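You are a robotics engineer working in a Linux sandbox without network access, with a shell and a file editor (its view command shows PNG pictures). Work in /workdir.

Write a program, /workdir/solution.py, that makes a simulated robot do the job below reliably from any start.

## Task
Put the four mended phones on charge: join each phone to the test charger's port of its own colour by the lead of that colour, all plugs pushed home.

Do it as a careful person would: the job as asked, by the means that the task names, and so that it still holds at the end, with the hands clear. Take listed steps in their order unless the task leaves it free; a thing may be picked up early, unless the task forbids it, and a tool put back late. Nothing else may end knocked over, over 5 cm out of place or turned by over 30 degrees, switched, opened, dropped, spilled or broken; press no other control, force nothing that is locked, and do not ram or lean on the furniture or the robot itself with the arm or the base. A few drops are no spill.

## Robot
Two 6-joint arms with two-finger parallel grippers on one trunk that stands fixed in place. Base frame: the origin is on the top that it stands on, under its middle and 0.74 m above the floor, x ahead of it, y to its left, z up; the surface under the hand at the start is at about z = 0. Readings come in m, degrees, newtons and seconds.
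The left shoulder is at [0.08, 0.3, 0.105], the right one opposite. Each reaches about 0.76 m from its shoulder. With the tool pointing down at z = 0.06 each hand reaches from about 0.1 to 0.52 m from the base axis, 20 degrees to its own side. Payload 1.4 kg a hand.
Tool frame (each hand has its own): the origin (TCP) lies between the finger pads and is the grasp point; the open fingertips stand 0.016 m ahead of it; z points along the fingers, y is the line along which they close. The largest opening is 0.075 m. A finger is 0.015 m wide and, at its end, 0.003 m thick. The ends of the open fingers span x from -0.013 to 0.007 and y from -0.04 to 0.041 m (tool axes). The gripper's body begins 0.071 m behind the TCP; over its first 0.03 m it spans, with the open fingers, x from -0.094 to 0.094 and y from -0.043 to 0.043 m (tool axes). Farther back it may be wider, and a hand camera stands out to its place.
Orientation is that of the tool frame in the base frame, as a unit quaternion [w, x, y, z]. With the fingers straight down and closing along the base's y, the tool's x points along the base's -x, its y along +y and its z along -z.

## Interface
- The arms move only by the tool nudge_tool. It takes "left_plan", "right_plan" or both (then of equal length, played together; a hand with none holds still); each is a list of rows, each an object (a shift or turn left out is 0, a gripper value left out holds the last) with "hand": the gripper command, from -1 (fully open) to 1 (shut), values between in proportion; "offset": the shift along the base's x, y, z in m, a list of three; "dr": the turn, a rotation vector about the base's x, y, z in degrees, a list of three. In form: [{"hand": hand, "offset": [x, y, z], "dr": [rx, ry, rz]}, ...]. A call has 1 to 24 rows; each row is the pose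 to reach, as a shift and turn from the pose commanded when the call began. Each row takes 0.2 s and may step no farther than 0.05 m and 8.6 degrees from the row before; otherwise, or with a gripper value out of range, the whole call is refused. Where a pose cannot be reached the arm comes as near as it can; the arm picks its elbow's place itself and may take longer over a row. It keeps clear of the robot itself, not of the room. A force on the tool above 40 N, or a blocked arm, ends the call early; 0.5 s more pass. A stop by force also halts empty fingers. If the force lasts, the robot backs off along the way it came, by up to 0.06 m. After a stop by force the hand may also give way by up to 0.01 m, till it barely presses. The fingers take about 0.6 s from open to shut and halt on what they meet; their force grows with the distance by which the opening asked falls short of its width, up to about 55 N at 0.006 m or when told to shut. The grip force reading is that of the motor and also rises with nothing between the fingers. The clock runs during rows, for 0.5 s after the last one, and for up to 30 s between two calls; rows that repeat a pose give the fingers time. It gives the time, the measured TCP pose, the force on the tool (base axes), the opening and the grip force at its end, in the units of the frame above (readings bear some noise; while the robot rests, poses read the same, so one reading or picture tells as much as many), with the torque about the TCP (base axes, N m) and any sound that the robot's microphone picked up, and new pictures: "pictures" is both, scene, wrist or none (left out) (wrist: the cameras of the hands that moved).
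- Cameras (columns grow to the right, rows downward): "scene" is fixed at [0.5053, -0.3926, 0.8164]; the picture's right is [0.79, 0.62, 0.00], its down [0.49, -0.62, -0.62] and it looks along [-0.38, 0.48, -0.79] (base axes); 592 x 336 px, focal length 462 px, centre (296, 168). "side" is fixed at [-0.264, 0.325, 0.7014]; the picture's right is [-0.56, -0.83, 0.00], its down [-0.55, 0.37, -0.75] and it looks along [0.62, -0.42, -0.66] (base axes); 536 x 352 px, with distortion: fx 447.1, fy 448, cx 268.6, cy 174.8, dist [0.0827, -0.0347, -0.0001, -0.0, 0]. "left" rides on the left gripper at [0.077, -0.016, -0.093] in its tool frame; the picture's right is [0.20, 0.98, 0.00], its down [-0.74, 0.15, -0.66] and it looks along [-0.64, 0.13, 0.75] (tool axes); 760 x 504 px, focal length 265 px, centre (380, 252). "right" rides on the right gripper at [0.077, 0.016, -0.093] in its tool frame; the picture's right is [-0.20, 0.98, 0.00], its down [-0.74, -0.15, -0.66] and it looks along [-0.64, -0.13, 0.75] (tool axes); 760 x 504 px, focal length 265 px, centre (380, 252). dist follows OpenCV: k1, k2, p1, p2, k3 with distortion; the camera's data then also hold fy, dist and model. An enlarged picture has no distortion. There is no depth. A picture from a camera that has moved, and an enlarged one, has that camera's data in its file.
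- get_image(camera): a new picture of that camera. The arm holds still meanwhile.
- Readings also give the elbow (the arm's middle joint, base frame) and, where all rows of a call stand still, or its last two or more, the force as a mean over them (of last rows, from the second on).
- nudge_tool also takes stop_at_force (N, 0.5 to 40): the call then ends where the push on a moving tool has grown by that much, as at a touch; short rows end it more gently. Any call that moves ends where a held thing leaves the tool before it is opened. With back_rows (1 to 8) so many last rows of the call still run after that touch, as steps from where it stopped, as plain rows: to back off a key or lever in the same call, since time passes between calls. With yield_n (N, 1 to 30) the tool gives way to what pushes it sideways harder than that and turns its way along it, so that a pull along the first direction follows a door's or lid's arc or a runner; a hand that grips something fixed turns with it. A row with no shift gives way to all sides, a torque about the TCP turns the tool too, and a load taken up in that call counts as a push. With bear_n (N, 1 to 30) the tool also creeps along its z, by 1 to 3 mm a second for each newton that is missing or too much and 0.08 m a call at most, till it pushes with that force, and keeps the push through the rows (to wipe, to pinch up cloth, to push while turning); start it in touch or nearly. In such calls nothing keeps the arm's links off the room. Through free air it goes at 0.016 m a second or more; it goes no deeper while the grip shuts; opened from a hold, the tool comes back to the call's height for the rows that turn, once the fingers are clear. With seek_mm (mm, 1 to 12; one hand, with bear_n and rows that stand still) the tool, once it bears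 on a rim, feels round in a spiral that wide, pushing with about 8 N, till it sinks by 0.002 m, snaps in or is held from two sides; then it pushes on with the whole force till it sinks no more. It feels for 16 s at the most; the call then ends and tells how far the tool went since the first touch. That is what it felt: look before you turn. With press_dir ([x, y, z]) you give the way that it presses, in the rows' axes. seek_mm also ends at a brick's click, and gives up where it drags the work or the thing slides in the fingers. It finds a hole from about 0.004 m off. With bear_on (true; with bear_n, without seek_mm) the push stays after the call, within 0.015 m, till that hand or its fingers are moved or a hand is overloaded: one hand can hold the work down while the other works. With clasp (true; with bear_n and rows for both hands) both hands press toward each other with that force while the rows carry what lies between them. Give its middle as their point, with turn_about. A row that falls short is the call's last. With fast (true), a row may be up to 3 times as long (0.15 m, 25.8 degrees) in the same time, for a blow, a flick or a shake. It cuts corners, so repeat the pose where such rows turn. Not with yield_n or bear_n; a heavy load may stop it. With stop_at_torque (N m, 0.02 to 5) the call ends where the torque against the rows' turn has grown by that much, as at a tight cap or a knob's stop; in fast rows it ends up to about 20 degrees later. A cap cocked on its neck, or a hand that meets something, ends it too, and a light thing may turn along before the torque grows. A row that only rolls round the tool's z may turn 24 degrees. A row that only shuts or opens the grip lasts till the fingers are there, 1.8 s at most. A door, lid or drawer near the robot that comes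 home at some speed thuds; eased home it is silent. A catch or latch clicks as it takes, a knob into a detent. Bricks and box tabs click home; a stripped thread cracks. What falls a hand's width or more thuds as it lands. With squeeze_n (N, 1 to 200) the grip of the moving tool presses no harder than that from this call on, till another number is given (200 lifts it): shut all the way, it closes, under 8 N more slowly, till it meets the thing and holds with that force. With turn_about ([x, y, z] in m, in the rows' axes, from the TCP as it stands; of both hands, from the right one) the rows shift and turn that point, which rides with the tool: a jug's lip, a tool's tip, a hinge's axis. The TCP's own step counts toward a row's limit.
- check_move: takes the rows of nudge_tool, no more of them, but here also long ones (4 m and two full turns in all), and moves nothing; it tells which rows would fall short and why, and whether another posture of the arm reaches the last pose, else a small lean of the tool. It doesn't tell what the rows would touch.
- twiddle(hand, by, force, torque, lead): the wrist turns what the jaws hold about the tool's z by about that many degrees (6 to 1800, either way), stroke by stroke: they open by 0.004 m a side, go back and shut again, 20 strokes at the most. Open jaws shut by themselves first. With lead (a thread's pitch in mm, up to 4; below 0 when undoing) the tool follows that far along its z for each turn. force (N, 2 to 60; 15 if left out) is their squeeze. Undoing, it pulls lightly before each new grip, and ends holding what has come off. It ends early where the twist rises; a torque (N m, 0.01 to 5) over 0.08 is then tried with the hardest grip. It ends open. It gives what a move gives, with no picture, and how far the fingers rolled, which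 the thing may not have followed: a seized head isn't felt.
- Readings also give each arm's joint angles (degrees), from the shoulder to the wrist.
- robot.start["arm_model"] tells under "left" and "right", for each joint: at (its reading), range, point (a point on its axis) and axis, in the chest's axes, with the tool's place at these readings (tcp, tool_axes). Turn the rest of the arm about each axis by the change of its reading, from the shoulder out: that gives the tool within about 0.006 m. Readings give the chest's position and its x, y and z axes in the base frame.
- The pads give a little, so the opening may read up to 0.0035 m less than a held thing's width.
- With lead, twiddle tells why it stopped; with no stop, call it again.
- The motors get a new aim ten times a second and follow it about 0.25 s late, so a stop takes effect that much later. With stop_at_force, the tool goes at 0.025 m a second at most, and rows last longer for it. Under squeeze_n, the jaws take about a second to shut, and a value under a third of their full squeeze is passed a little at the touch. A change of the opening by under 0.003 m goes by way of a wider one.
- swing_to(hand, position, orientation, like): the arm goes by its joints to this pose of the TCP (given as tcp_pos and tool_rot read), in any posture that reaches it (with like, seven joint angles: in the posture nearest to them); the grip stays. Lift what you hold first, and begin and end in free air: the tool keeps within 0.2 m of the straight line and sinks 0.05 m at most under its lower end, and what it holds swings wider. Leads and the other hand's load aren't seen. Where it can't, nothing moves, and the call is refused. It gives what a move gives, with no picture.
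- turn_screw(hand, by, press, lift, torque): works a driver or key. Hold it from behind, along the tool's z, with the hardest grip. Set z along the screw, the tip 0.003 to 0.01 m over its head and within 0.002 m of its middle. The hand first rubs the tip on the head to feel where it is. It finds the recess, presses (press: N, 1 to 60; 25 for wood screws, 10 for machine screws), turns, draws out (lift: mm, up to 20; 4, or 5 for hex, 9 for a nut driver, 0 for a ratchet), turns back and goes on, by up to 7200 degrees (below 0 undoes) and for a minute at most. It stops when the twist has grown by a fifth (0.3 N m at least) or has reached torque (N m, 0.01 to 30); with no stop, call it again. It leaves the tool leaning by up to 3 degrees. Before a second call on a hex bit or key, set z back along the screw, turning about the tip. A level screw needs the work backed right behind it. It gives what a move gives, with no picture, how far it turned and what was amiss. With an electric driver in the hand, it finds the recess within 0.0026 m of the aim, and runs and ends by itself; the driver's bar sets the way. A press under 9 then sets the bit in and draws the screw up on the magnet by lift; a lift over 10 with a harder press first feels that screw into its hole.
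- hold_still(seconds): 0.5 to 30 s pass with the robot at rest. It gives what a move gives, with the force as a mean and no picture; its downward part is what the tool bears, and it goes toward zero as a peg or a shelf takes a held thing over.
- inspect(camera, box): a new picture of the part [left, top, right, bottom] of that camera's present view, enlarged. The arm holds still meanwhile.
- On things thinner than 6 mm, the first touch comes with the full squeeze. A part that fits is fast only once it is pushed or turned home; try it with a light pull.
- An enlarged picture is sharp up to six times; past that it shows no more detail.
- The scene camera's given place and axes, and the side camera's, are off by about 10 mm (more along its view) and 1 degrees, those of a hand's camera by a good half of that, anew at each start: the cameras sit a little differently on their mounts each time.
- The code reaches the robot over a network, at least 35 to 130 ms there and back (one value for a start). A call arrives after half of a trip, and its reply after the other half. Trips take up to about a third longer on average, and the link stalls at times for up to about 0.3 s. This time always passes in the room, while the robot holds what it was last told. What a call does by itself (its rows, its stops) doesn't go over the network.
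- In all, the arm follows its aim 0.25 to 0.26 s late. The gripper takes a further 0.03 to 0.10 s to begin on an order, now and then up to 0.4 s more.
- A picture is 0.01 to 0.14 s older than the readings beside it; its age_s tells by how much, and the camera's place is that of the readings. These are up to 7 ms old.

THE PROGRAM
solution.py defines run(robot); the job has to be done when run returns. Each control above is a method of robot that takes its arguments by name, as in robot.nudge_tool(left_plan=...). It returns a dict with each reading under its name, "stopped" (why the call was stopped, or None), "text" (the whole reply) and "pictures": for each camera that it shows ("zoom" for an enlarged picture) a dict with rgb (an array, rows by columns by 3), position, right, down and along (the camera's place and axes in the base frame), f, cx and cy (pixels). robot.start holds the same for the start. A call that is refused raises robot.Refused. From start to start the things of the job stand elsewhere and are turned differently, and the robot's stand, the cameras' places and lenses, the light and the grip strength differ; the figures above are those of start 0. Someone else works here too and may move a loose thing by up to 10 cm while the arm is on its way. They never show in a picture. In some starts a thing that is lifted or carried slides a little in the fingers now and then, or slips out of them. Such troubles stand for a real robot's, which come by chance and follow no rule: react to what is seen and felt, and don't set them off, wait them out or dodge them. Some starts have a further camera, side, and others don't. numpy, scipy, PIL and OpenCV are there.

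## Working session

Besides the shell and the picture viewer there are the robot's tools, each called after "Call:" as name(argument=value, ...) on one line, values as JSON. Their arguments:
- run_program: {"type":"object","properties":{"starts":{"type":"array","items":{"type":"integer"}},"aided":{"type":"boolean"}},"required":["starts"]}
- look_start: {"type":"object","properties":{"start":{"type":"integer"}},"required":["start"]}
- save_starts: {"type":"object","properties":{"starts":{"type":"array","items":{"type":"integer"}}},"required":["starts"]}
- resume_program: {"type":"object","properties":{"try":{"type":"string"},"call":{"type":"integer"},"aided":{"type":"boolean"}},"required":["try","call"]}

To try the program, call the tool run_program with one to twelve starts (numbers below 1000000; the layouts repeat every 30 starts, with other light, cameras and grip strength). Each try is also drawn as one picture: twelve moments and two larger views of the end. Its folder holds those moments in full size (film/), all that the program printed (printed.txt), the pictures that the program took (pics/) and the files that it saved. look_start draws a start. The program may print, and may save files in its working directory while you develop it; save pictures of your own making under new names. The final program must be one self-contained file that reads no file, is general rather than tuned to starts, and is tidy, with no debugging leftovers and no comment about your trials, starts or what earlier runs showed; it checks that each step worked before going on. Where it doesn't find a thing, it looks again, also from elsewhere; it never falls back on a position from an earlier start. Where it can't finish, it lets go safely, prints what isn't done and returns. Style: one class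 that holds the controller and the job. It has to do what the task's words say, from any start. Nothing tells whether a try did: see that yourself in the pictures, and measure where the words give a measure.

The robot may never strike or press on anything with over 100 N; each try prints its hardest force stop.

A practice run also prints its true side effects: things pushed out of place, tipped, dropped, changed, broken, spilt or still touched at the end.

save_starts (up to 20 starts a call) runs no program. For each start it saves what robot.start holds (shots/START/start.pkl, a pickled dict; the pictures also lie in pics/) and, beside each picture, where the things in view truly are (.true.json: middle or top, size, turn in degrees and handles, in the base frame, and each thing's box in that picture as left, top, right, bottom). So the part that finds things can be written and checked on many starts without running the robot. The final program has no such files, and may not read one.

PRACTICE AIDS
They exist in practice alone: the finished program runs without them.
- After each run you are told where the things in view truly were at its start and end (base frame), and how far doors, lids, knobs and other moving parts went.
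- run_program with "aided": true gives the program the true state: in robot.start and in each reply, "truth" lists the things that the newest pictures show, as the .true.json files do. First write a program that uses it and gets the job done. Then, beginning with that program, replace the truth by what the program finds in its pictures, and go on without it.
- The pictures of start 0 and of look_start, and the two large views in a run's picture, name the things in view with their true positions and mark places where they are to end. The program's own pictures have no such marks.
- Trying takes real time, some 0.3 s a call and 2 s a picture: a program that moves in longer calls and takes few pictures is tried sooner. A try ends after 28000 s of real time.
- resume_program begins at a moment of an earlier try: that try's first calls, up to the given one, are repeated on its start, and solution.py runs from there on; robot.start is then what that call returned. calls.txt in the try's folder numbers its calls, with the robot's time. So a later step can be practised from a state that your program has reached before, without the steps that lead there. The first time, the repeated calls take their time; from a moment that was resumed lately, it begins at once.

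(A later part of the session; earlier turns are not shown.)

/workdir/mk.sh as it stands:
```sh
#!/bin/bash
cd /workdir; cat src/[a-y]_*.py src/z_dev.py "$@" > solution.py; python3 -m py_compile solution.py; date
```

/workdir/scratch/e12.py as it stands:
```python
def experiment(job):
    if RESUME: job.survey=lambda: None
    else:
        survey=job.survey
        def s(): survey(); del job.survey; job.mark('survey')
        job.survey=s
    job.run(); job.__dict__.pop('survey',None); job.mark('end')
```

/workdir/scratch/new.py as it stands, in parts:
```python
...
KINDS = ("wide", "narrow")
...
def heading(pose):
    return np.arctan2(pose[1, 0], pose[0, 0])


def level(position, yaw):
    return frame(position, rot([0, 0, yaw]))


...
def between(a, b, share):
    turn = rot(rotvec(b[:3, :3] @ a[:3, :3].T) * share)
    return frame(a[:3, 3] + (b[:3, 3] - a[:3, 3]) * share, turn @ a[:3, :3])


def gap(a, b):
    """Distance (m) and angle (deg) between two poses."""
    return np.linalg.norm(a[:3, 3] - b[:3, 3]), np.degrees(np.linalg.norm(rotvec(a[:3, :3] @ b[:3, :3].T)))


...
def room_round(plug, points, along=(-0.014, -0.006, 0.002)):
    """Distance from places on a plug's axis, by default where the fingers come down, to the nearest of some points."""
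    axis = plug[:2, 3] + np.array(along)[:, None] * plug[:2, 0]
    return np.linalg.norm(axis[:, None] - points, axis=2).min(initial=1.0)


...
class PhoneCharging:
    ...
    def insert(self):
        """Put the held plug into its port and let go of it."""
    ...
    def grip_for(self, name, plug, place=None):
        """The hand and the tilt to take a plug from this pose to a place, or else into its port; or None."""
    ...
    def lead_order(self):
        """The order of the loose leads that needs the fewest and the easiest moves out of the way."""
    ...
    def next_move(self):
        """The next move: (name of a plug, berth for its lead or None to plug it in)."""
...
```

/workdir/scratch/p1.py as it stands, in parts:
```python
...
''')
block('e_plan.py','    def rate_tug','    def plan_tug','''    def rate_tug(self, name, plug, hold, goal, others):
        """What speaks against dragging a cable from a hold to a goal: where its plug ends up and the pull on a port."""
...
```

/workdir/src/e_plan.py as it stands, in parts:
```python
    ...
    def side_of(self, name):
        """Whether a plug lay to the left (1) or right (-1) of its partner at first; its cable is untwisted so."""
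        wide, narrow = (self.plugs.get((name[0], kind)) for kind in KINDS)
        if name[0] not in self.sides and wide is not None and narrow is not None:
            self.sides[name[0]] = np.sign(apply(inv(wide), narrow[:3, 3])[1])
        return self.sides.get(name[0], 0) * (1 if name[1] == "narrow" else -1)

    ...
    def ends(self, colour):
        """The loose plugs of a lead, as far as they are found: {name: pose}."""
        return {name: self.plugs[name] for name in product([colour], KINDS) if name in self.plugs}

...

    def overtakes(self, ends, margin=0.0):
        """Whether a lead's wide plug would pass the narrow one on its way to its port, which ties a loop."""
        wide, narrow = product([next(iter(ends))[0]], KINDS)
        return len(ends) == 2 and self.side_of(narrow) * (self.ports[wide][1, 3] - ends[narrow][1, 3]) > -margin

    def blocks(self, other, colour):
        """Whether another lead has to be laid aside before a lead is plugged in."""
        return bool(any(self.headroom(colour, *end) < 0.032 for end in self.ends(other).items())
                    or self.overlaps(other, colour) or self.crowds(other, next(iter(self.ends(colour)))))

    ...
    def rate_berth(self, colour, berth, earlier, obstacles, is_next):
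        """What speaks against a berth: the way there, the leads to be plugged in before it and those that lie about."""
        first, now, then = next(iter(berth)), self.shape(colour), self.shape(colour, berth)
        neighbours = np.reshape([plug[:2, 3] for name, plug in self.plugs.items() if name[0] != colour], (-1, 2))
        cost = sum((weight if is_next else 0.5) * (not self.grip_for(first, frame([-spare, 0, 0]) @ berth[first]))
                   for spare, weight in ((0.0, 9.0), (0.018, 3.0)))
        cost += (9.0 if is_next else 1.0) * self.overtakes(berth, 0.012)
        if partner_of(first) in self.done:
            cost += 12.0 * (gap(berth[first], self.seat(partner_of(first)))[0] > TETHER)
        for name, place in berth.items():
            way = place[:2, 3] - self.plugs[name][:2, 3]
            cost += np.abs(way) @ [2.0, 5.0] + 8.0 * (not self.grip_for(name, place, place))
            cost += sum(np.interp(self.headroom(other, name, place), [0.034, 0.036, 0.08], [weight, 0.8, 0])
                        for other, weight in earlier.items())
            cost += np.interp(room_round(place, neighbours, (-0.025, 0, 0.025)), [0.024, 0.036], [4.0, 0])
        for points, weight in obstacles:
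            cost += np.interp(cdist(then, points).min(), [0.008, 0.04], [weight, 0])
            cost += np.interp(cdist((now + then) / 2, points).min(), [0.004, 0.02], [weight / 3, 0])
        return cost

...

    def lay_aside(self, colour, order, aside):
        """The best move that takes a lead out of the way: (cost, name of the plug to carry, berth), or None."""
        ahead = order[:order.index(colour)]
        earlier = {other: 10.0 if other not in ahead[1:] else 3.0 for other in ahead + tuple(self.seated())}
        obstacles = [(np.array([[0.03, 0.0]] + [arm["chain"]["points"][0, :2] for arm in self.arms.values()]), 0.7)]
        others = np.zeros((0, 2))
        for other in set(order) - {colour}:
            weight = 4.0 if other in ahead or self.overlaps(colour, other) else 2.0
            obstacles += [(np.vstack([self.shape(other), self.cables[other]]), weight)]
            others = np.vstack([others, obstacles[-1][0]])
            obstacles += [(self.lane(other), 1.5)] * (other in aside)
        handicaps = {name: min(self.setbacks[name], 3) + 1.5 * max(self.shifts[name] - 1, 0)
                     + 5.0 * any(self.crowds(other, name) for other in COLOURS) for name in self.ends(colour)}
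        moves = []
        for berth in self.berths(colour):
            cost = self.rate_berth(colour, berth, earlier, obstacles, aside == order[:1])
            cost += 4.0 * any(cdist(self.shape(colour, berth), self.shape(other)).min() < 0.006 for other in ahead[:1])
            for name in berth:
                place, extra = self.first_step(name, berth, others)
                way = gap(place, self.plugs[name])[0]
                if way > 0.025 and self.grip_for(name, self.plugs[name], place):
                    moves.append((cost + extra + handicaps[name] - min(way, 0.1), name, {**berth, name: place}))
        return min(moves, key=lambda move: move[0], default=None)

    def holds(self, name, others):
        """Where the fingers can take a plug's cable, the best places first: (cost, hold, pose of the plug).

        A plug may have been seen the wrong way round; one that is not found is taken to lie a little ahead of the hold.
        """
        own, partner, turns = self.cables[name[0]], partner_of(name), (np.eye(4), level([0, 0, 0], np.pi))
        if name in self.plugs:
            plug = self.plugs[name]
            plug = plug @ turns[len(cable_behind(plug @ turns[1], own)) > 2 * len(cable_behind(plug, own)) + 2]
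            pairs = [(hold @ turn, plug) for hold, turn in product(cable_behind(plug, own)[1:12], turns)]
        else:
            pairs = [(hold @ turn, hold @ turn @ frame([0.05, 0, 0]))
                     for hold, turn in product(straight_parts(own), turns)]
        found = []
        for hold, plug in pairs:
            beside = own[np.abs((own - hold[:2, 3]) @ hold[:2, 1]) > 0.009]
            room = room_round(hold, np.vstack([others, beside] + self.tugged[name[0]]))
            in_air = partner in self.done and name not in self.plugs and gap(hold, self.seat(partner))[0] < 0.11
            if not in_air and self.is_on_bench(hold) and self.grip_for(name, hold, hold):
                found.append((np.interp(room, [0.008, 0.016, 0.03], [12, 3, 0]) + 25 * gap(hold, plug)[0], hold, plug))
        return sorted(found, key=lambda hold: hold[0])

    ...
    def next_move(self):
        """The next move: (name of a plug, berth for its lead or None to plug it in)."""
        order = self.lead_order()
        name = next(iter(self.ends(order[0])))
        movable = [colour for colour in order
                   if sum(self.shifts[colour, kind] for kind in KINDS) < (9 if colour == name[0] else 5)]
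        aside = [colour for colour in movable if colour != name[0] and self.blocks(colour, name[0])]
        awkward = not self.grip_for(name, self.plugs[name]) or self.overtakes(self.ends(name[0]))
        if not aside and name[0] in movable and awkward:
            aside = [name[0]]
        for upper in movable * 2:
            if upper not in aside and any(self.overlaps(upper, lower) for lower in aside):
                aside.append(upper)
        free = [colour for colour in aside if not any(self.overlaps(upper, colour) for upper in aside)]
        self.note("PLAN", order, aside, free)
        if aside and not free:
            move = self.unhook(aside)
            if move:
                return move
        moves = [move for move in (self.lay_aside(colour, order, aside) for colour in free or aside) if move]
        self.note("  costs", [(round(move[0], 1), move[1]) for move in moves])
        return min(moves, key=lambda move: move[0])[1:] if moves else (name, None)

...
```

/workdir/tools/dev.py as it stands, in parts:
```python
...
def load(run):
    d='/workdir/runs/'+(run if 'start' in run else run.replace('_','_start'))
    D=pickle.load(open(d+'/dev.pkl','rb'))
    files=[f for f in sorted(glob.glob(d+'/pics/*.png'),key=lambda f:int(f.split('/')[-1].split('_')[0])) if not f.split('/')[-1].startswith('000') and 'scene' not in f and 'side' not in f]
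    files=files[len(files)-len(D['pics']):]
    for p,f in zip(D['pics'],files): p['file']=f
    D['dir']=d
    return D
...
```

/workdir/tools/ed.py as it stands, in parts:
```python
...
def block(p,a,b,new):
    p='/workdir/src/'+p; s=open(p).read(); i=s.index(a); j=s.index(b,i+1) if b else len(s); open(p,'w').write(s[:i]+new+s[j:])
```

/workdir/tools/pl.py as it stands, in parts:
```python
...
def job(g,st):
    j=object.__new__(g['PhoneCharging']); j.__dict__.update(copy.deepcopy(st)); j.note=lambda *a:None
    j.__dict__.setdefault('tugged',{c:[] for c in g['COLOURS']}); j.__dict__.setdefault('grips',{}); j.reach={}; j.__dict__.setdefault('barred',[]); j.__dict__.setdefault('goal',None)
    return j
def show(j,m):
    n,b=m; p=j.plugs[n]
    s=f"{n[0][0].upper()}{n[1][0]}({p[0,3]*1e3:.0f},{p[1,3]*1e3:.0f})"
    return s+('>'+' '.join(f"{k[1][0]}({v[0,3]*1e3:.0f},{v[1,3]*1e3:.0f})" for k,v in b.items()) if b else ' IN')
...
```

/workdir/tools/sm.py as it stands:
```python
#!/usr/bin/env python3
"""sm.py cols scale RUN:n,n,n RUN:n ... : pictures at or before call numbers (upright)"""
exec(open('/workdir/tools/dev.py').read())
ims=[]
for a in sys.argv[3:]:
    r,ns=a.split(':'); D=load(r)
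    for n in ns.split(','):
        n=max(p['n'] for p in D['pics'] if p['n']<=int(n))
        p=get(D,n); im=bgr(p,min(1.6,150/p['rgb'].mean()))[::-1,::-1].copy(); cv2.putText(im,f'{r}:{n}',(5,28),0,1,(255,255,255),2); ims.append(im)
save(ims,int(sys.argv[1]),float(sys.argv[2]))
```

View /workdir/scratch/a.png

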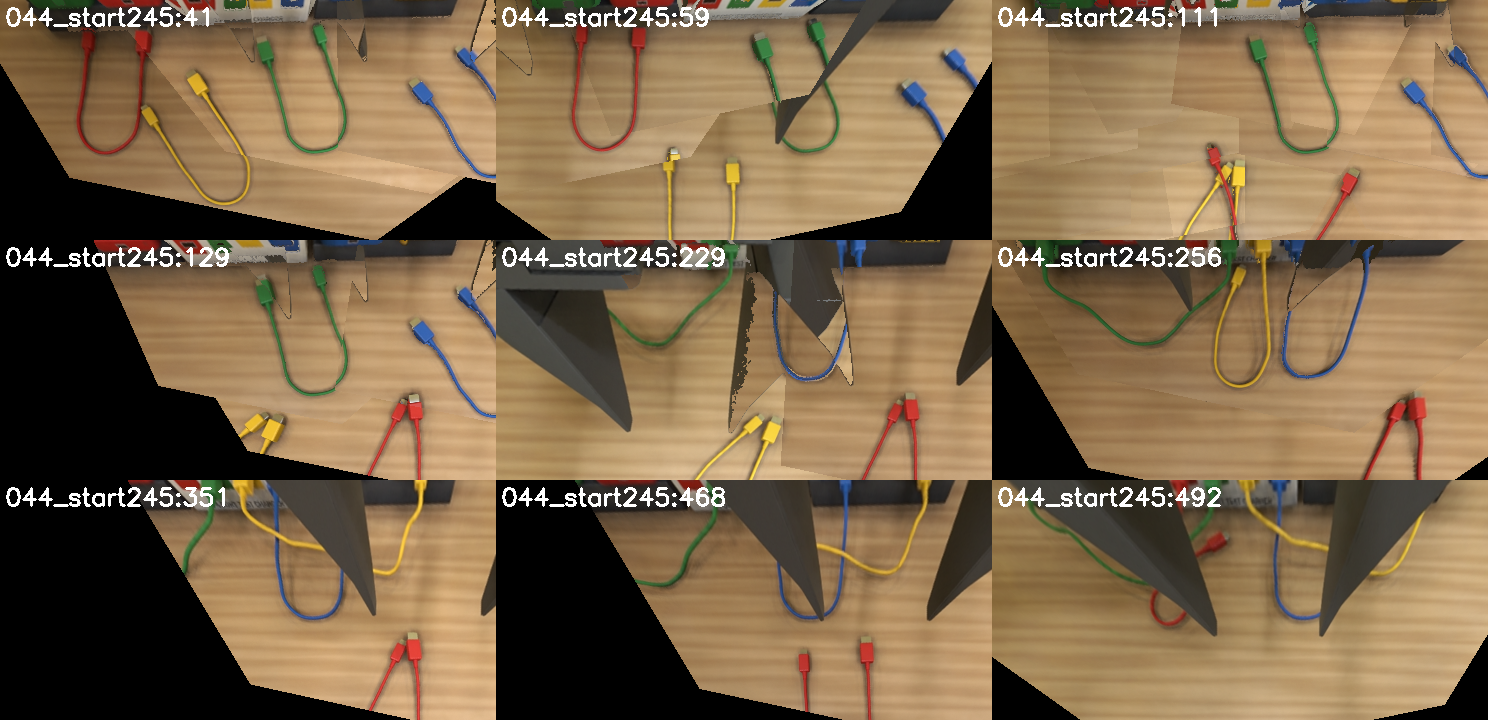

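```bash
cd /workdir; cat > scratch/t3.py <<'E'
import sys,time; sys.argv=['','scratch/final_b.py','scratch/new.py']+sys.argv[1:]
exec(open('tools/pl.py').read().split('def one')[0])
r,n,c=sys.argv[3].split(':'); M=pickle.load(open(f'runs/{r}/dev.pkl','rb'))['marks']; n,st=max([v for v in M.values() if v[0]<=int(n)],key=lambda v:v[0])
j=job(B,st); f=lambda T:f"({T[0,3]*1e3:.0f},{T[1,3]*1e3:.0f})"
print(n,{k[0][0]+k[1][0]:f(v) for k,v in j.plugs.items()}); rows=[]
rb=j.rate_berth
def spy(colour,berth,earlier,obstacles,is_next):
    v=rb(colour,berth,earlier,obstacles,is_next)
    if colour[0]==c:
        first=next(iter(berth))
        rows.append((v,' '.join(f(p) for p in berth.values()),'noobs %.1f'%rb(colour,berth,earlier,[],is_next),'noearl %.1f'%rb(colour,berth,{},[],is_next),[j.grip_for(k,p,p) for k,p in berth.items()],j.grip_for(first,berth[first]),[bool(j.grip_for(k,j.plugs[k],p)) for k,p in berth.items()]))
    return v
j.rate_berth=spy; print(j.lead_order(),show(j,j.next_move()))
for row in sorted(rows,key=lambda r:r[0])[:int(sys.argv[4])]: print('%.1f'%row[0],*row[1:])
if len(sys.argv)>5:
  for row in rows:
    if row[1].startswith(sys.argv[5]): print('  %.1f'%row[0],*row[1:])
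E
python3 scratch/t3.py 044_start245:59:r 8 '(2[13]' ; python3 scratch/t3.py 044_start245:59:r 0 '(23' | tail -17;  python3 scratch/t3.py 044_start245:59:r 0 '(21' | tail -17
```

```text
59 {'gw': '(389,-5)', 'gn': '(410,-72)', 'bw': '(333,-194)', 'bn': '(378,-254)', 'rn': '(408,220)', 'rw': '(403,150)', 'yw': '(233,32)', 'yn': '(247,112)'}
('green', 'blue', 'yellow', 'red') Rw(403,150)>w(219,-115) n(217,-43)
0.8 (211,155) (208,227) noobs 0.8 noearl 0.8 [('left', 12.5), ('left', 0)] ('right', 25.0) [False, False]
1.0 (231,156) (228,228) noobs 0.8 noearl 0.8 [('left', 12.5), ('left', 12.5)] ('right', 25.0) [False, False]
1.4 (230,174) (228,246) noobs 1.4 noearl 1.4 [('left', 12.5), ('left', 0)] None [False, False]
1.5 (210,173) (208,245) noobs 1.5 noearl 1.5 [('left', 12.5), ('left', 0)] ('right', 25.0) [False, False]
2.1 (230,192) (227,264) noobs 2.1 noearl 2.1 [('left', 12.5), ('left', 0)] None [False, False]
2.2 (210,191) (207,263) noobs 2.2 noearl 2.2 [('left', 12.5), ('left', 0)] None [False, False]
2.3 (229,210) (227,282) noobs 2.3 noearl 2.3 [('left', 12.5), ('left', 0)] None [False, False]
2.5 (228,228) (226,300) noobs 2.5 noearl 2.5 [('left', 12.5), ('left', 0)] None [False, False]
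  7.5 (238,-96) (236,-24) noobs 4.1 noearl 4.1 [('right', 25.0), ('right', 25.0)] ('left', 25.0) [True, True]
  8.8 (238,-78) (235,-6) noobs 3.9 noearl 3.9 [('right', 25.0), ('right', 25.0)] ('left', 25.0) [True, True]
  14.7 (237,-60) (235,12) noobs 7.8 noearl 7.8 [('right', 25.0), ('left', 25.0)] ('left', 25.0) [True, True]
  14.7 (237,-42) (234,30) noobs 7.6 noearl 7.6 [('right', 25.0), ('left', 25.0)] ('left', 25.0) [True, True]
  13.5 (236,-24) (234,48) noobs 7.4 noearl 7.4 [('right', 25.0), ('left', 25.0)] ('left', 25.0) [True, True]
  9.5 (235,-6) (233,66) noobs 4.1 noearl 4.1 [('right', 25.0), ('left', 25.0)] ('left', 25.0) [True, True]
  13.4 (235,12) (233,84) noobs 8.1 noearl 8.1 [('left', 25.0), ('left', 25.0)] ('left', 25.0) [True, True]
  15.2 (234,30) (232,102) noobs 9.9 noearl 9.9 [('left', 25.0), ('left', 25.0)] ('left', 25.0) [True, True]
  15.0 (234,48) (232,120) noobs 9.7 noearl 9.7 [('left', 25.0), ('left', 25.0)] ('left', 25.0) [True, True]
  10.5 (233,66) (231,138) noobs 5.2 noearl 5.2 [('left', 25.0), ('left', 25.0)] ('left', 25.0) [True, True]
  8.6 (233,84) (231,156) noobs 3.4 noearl 3.4 [('left', 25.0), ('left', 12.5)] ('left', 25.0) [True, False]
  9.6 (232,102) (230,174) noobs 5.2 noearl 5.2 [('left', 25.0), ('left', 12.5)] ('left', 25.0) [True, False]
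  9.0 (232,120) (230,192) noobs 5.0 noearl 5.0 [('left', 25.0), ('left', 12.5)] ('left', 25.0) [True, False]
  6.0 (231,138) (229,210) noobs 3.6 noearl 3.6 [('left', 25.0), ('left', 12.5)] ('left', 25.0) [True, False]
  1.0 (231,156) (228,228) noobs 0.8 noearl 0.8 [('left', 12.5), ('left', 12.5)] ('right', 25.0) [False, False]
  1.4 (230,174) (228,246) noobs 1.4 noearl 1.4 [('left', 12.5), ('left', 0)] None [False, False]
  2.1 (230,192) (227,264) noobs 2.1 noearl 2.1 [('left', 12.5), ('left', 0)] None [False, False]
  5.5 (218,-97) (216,-25) noobs 4.2 noearl 4.2 [('right', 25.0), ('right', 25.0)] ('left', 25.0) [True, True]
  6.4 (218,-79) (215,-7) noobs 4.0 noearl 4.0 [('right', 25.0), ('right', 25.0)] ('left', 25.0) [True, True]
  12.3 (217,-61) (215,11) noobs 7.9 noearl 7.9 [('right', 25.0), ('left', 25.0)] ('left', 25.0) [True, True]
  13.0 (217,-43) (214,29) noobs 7.7 noearl 7.7 [('right', 25.0), ('left', 25.0)] ('left', 25.0) [True, True]
  12.9 (216,-25) (214,47) noobs 7.5 noearl 7.5 [('right', 25.0), ('left', 25.0)] ('left', 25.0) [True, True]
  9.4 (215,-7) (213,65) noobs 4.0 noearl 4.0 [('right', 25.0), ('left', 25.0)] ('left', 25.0) [True, True]
  14.5 (215,11) (213,83) noobs 9.2 noearl 9.2 [('left', 25.0), ('left', 25.0)] ('left', 25.0) [True, True]
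  15.3 (214,29) (212,101) noobs 10.0 noearl 10.0 [('left', 25.0), ('left', 25.0)] ('left', 25.0) [True, True]
  15.1 (214,47) (212,119) noobs 9.8 noearl 9.8 [('left', 25.0), ('left', 12.5)] ('left', 25.0) [True, False]
  10.4 (213,65) (211,137) noobs 5.1 noearl 5.1 [('left', 25.0), ('left', 12.5)] ('left', 25.0) [True, False]
  8.8 (213,83) (211,155) noobs 3.5 noearl 3.5 [('left', 25.0), ('left', 12.5)] ('left', 25.0) [True, False]
  9.8 (212,101) (210,173) noobs 5.3 noearl 5.3 [('left', 25.0), ('left', 12.5)] ('left', 25.0) [True, False]
  9.1 (212,119) (210,191) noobs 5.1 noearl 5.1 [('left', 12.5), ('left', 12.5)] ('right', 25.0) [False, False]
  5.6 (211,137) (209,209) noobs 3.7 noearl 3.7 [('left', 12.5), ('left', 12.5)] ('right', 25.0) [False, False]
  0.8 (211,155) (208,227) noobs 0.8 noearl 0.8 [('left', 12.5), ('left', 0)] ('right', 25.0) [False, False]
  1.5 (210,173) (208,245) noobs 1.5 noearl 1.5 [('left', 12.5), ('left', 0)] ('right', 25.0) [False, False]
  2.2 (210,191) (207,263) noobs 2.2 noearl 2.2 [('left', 12.5), ('left', 0)] None [False, False]
```

```bash
cd /workdir; grep -n "MOVE leftT\|fork\|tugs" runs/044_start245/log.txt | tail -22 | cut -c1-260; python3 tools/sm.py 3 0.62 044_start245:497,501,521,541,561,626
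```

```text
731:[929|471]   fork yellow 0
735:[934|474]   fork blue 0
736:[934|474]   fork green 0
737:[934|474]   fork yellow 0
764:[980|494]   fork blue 0
765:[980|494]   fork green 42
773:[986|497]   tugs 375 14.7
774:[986|497] MOVE leftT ('red', 'narrow') [378.19  44.11   3.5 ] [  0.   0. -54.] -> [298.55  32.82   3.5 ] [  0.   0. -54.] [351.7  81.5   4. ] [  0.     0.   -54.28] [261.7  51.5   4. ] [  0.     0.   -54.28] 25.0
777:[999|501]   fork blue 0
778:[999|501]   fork green 45
789:[1019|510]   fork blue 0
790:[1019|510]   fork green 41
799:[1032|516]   tugs 347 15.6
800:[1032|516] MOVE leftT ('red', 'narrow') [383.52  48.91   3.5 ] [  0.   0. -54.] -> [302.48  37.35   3.5 ] [  0.   0. -54.] [354.31  79.54   4.  ] [  0.    0.  -37.5] [264.31  49.54   4.  ] [  0.    0.  -37.5] 25.0
803:[1046|521]   fork blue 0
804:[1046|521]   fork green 52
815:[1065|530]   fork blue 0
816:[1065|530]   fork green 41
825:[1077|536]   tugs 320 15.9
826:[1077|536] MOVE leftT ('red', 'narrow') [385.58  49.32   3.5 ] [  0.   0. -54.] -> [304.25  38.16   3.5 ] [  0.   0. -54.] [356.73  76.36   4.  ] [  0.     0.   -29.68] [266.73  46.36   4.  ] [  0.     0.   -29.68] 25.0
829:[1091|541]   fork blue 0
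830:[1091|541]   fork green 57
```

View /workdir/scratch/a.png

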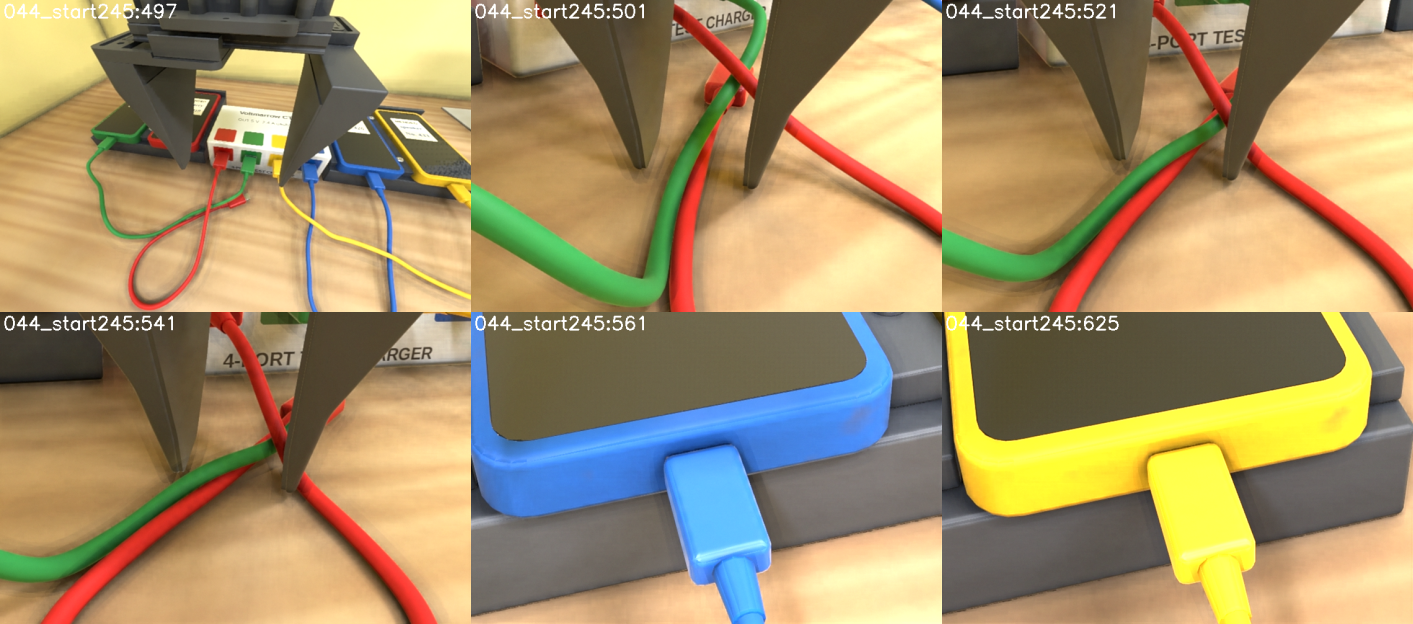

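```bash
cd /workdir; python3 fin.py scratch/prev.py; cat > scratch/p2.py <<'E'
import sys; sys.path.insert(0,'tools'); from ed import *
block('e_plan.py','    def overtakes','    def blocks','''    def overshoot(self, ends):
        """By how much a lead's wide plug would pass the narrow one on its way to its port; above 0 that ties a loop."""
        wide, narrow = product([next(iter(ends))[0]], KINDS)
        return self.side_of(narrow) * (self.ports[wide][1, 3] - ends[narrow][1, 3]) if len(ends) == 2 else -1.0

''')
sub('e_plan.py',
("        cost += (9.0 if is_next else 1.0) * self.overtakes(berth, 0.012)\n",
 "        overshoot = self.overshoot(berth) + 0.012\n        cost += (overshoot > 0) * ((9.0 if is_next else 1.0) + 20 * overshoot)\n"),
("self.overtakes(self.ends(name[0]))","self.overshoot(self.ends(name[0])) > 0"),
("np.interp(room, [0.008, 0.016, 0.03], [12, 3, 0]) + 25 * gap(hold, plug)[0], hold, plug))",
 "cramped + 25 * gap(hold, plug)[0], hold, plug))"),
("            room = room_round(hold, np.vstack([others, beside] + self.tugged[name[0]]))\n",
 "            room = room_round(hold, np.vstack([others, beside] + self.tugged[name[0]]))\n            cramped = np.interp(room, [0.004, 0.008, 0.016, 0.03], [40, 12, 3, 0])\n"),
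("""                if way > 0.025 and self.grip_for(name, self.plugs[name], place):
                    moves.append((cost + extra + handicaps[name] - min(way, 0.1), name, {**berth, name: place}))
        return min(moves, key=lambda move: move[0], default=None)
""","""                if way > 0.025:
                    moves.append((cost + extra + handicaps[name] - min(way, 0.1), name, {**berth, name: place}))
        return self.first_feasible(sorted(moves, key=lambda move: move[0]))
"""),
("    def lay_aside(self",'''    def stopover(self, name, place):
        """A place on a plug's way to another, where it can be laid down and gripped anew; or None."""
        plug = self.plugs[name]
        for share in (0.5, 0.65, 0.35):
            stop = level(between(plug, place, share)[:3, 3], heading(place))
            if self.grip_for(name, plug, stop) and self.grip_for(name, stop, place):
                return stop
        return None

    def first_feasible(self, moves):
        """Of moves sorted by cost, the cheapest that the hands can make, in one go or with a stopover; or None."""
        relay = None
        for cost, name, berth in moves:
            if relay and relay[0] < cost:
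                break
            if self.grip_for(name, self.plugs[name], berth[name]):
                return cost, name, berth
            stop = None if relay else self.stopover(name, berth[name])
            if stop is not None:
                relay = cost + 2.0, name, {**berth, name: stop}
        return relay

    def lay_aside(self'''))
E
python3 scratch/p2.py; python3 fin.py scratch/new.py; time python3 tools/pl.py scratch/prev.py scratch/new.py '044_*' '043_*' '040_*' 2>&1 | cut -c1-190 | head -120
```

```text
1834 lines
1858 lines
419 states
044_start215 d57@57 gbyr: Rw(402,150)>w(217,-114) n(215,-42)  ==>  Rw(402,150)>w(306,153) n(208,228)
044_start215 m85@85 gbyr: Rw(218,-186)>w(219,-222) n(217,-150)  ==>  Rw(218,-186)>w(237,-113) n(235,-41)
044_start215 m193@193 yr: Rn(241,29)>w(238,-167) n(236,-95)  ==>  Rn(241,29)>w(237,-149) n(236,-77)
044_start215 d197@197 yr: Rn(240,25)>w(238,-167) n(236,-95)  ==>  Rn(240,25)>w(237,-149) n(236,-77)
044_start215 m314@314 r: Rn(229,-102)>w(237,-149) n(236,-77)  ==>  Rn(229,-102)>w(234,13) n(232,85)
044_start215 d316@316 r: Rw(220,-188)>w(237,-149) n(236,-77)  ==>  Rn(229,-96)>w(234,13) n(232,85)
044_start215 m327@327 r: Rn(229,-96)>w(237,-131) n(235,-59)  ==>  Rn(229,-96)>w(234,13) n(232,85)
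044_start215 d329@329 r: Rn(231,-97)>w(237,-131) n(235,-59)  ==>  Rn(231,-97)>w(234,13) n(232,85)
044_start215 m340@340 r: Rw(235,-153)>w(217,-132) n(215,-60)  ==>  Rn(235,-59)>w(234,13) n(232,85)
044_start215 d342@342 r: Rw(236,-154)>w(217,-132) n(215,-60)  ==>  Rn(234,-63)>w(234,13) n(232,85)
044_start215 m353@353 r: Rn(234,-63)>w(217,-114) n(215,-42)  ==>  Rn(234,-63)>w(234,13) n(232,85)
044_start215 d355@355 r: Rn(232,-62)>w(217,-114) n(215,-42)  ==>  Rn(232,-62)>w(214,12) n(212,84)
044_start215 m366@366 r: Rw(215,-136)>w(237,-113) n(235,-41)  ==>  Rn(215,-42)>w(214,12) n(212,84)
044_start215 d368@368 r: Rw(215,-139)>w(217,-114) n(215,-42)  ==>  Rn(213,-46)>w(214,12) n(212,84)
044_start245 d59@59 gbyr: Rw(403,150)>w(219,-115) n(217,-43)  ==>  Rw(403,150)>w(307,153) n(208,227)
044_start245 m349@349 r: Rn(236,-168)>w(240,-150) n(238,-78)  ==>  Rn(236,-168)>w(235,12) n(233,84)
044_start245 d351@351 r: Rn(234,-169)>w(240,-150) n(238,-78)  ==>  Rn(234,-169)>w(235,12) n(233,84)
044_start245 m362@362 r: Rw(238,-189)>w(240,-150) n(238,-78)  ==>  Rn(238,-78)>w(235,12) n(233,84)
044_start245 d364@364 r: Rw(233,-186)>w(240,-150) n(238,-78)  ==>  Rn(234,-81)>w(235,12) n(233,84)
044_start245 m375@375 r: Rw(240,-150)>w(219,-133) n(217,-61)  ==>  Rn(234,-81)>w(235,12) n(233,84)
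044_start245 d377@377 r: Rn(236,-80)>w(219,-133) n(217,-61)  ==>  Rn(236,-80)>w(235,12) n(233,84)
044_start245 m388@388 r: Rw(234,-154)>w(219,-133) n(217,-61)  ==>  Rn(217,-61)>w(235,12) n(233,84)
044_start245 d390@390 r: Rw(229,-152)>w(219,-115) n(217,-43)  ==>  Rn(212,-65)>w(235,12) n(233,84)
044_start245 m401@401 r: Rn(212,-65)>w(239,-114) n(237,-42)  ==>  Rn(212,-65)>w(235,12) n(233,84)
044_start245 d403@403 r: Rw(214,-120)>w(239,-132) n(237,-60)  ==>  Rn(215,-60)>w(235,12) n(233,84)
044_start245 m414@414 r: Rn(215,-60)>w(239,-114) n(237,-42)  ==>  Rn(215,-60)>w(235,12) n(233,84)
044_start245 d416@416 r: Rn(220,-57)>w(240,-150) n(238,-78)  ==>  Rn(220,-57)>w(235,12) n(233,84)
044_start245 m427@427 r: Rn(238,-78)>w(219,-133) n(217,-61)  ==>  Rn(238,-78)>w(235,12) n(233,84)
044_start245 d429@429 r: Rn(233,-81)>w(219,-133) n(217,-61)  ==>  Rn(233,-81)>w(235,12) n(233,84)
044_start245 m440@440 r: Rw(232,-137)>w(219,-115) n(217,-43)  ==>  Rn(217,-61)>w(235,12) n(233,84)
044_start245 d442@442 r: Rw(232,-138)>w(219,-115) n(217,-43)  ==>  Rn(212,-67)>w(235,12) n(233,84)
044_start245 m453@453 r: Rn(212,-67)>w(239,-114) n(237,-42)  ==>  Rn(212,-67)>w(235,12) n(233,84)
044_start245 d455@455 r: Rw(215,-119)>w(239,-132) n(237,-60)  ==>  Rn(216,-60)>w(235,12) n(233,84)
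044_start275 d59@59 gbyr: Rw(402,149)>w(218,-115) n(216,-43)  ==>  Rw(402,149)>w(306,152) n(209,227)
044_start275 d210@210 yr: Rn(238,56)>w(218,-133) n(216,-61)  ==>  Rn(238,56)>w(238,-133) n(236,-61)
044_start275 m222@222 yr: Rn(238,56)>w(218,-133) n(216,-61)  ==>  Rn(238,56)>w(238,-133) n(236,-61)
044_start275 d227@227 yr: Rn(238,56)>w(218,-133) n(216,-61)  ==>  Rn(238,56)>w(238,-133) n(236,-61)
044_start275 d240@240 yr: Rw(216,-74)>w(237,-97) n(235,-25)  ==>  Rw(216,-74)>w(215,-25) n(213,47)
044_start275 d287@287 yr: Rw(235,-121)>w(239,-151) n(237,-79)  ==>  Rw(235,-121)>w(237,-79) n(235,-7)
044_start275 m393@393 r: Rw(229,-162)>w(240,-187) n(238,-115)  ==>  Rw(229,-162)>w(234,-134) n(232,83)
044_start275 d395@395 r: Rw(231,-153)>w(240,-187) n(238,-115)  ==>  Rw(231,-153)>w(234,-127) n(232,83)
044_start275 m406@406 r: Rw(240,-187)>w(239,-151) n(237,-79)  ==>  Rw(240,-187)>w(238,-133) n(236,-61)
044_start275 d408@408 r: Rw(233,-189)>w(239,-151) n(237,-79)  ==>  Rw(233,-189)>w(238,-133) n(236,-61)
044_start275 m419@419 r: Rw(239,-151)>w(218,-133) n(216,-61)  ==>  Rn(232,-83)>w(234,11) n(232,83)
044_start275 d421@421 r: Rw(235,-154)>w(218,-133) n(216,-61)  ==>  Rn(232,-80)>w(234,11) n(232,83)
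044_start275 m432@432 r: Rw(218,-133)>w(239,-151) n(237,-79)  ==>  Rn(232,-80)>w(234,11) n(232,83)
044_start275 d434@434 r: Rw(214,-137)>w(239,-151) n(237,-79)  ==>  Rn(229,-79)>w(234,11) n(232,83)
044_start275 m445@445 r: Rn(229,-79)>w(238,-115) n(236,-43)  ==>  Rn(229,-79)>w(234,11) n(232,83)
044_start275 d447@447 r: Rn(233,-77)>w(238,-115) n(236,-43)  ==>  Rn(233,-77)>w(234,11) n(232,83)
044_start275 m458@458 r: Rn(236,-43)>w(239,-151) n(237,-79)  ==>  Rn(236,-43)>w(234,11) n(232,83)
044_start275 d460@460 r: Rn(231,-46)>w(239,-151) n(237,-79)  ==>  Rn(231,-46)>w(234,11) n(232,83)
044_start275 m471@471 r: Rn(237,-79)>w(218,-133) n(216,-61)  ==>  Rn(237,-79)>w(234,11) n(232,83)
044_start275 d473@473 r: Rn(231,-82)>w(238,-115) n(236,-43)  ==>  Rn(231,-82)>w(234,11) n(232,83)
044_start275 m484@484 r: Rw(228,-152)>w(238,-115) n(236,-43)  ==>  Rn(236,-43)>w(234,11) n(232,83)
044_start275 d486@486 r: Rw(227,-148)>w(238,-115) n(236,-43)  ==>  Rn(230,-46)>w(234,11) n(232,83)
043_start215 m11@272 r: Rw(216,-131)>w(237,-149) n(236,-77)  ==>  Rn(227,-64)>w(214,12) n(212,84)
real	7m56.615s
user	14m58.315s
sys	0m0.248s
```

```bash
cd /workdir; python3 fin.py scratch/new.py; grep -n "def overshoot\|def stopover\|def first_feasible\|cramped" src/e_plan.py; ./mk.sh scratch/e12.py; rm -rf scratch/old/src_045; cp -r src scratch/old/src_045
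```

```text
1858 lines
96:    def overshoot(self, ends):
179:    def stopover(self, name, place):
188:    def first_feasible(self, moves):
242:            cramped = np.interp(room, [0.004, 0.008, 0.016, 0.03], [40, 12, 3, 0])
245:                found.append((cramped + 25 * gap(hold, plug)[0], hold, plug))
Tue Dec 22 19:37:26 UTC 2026
```

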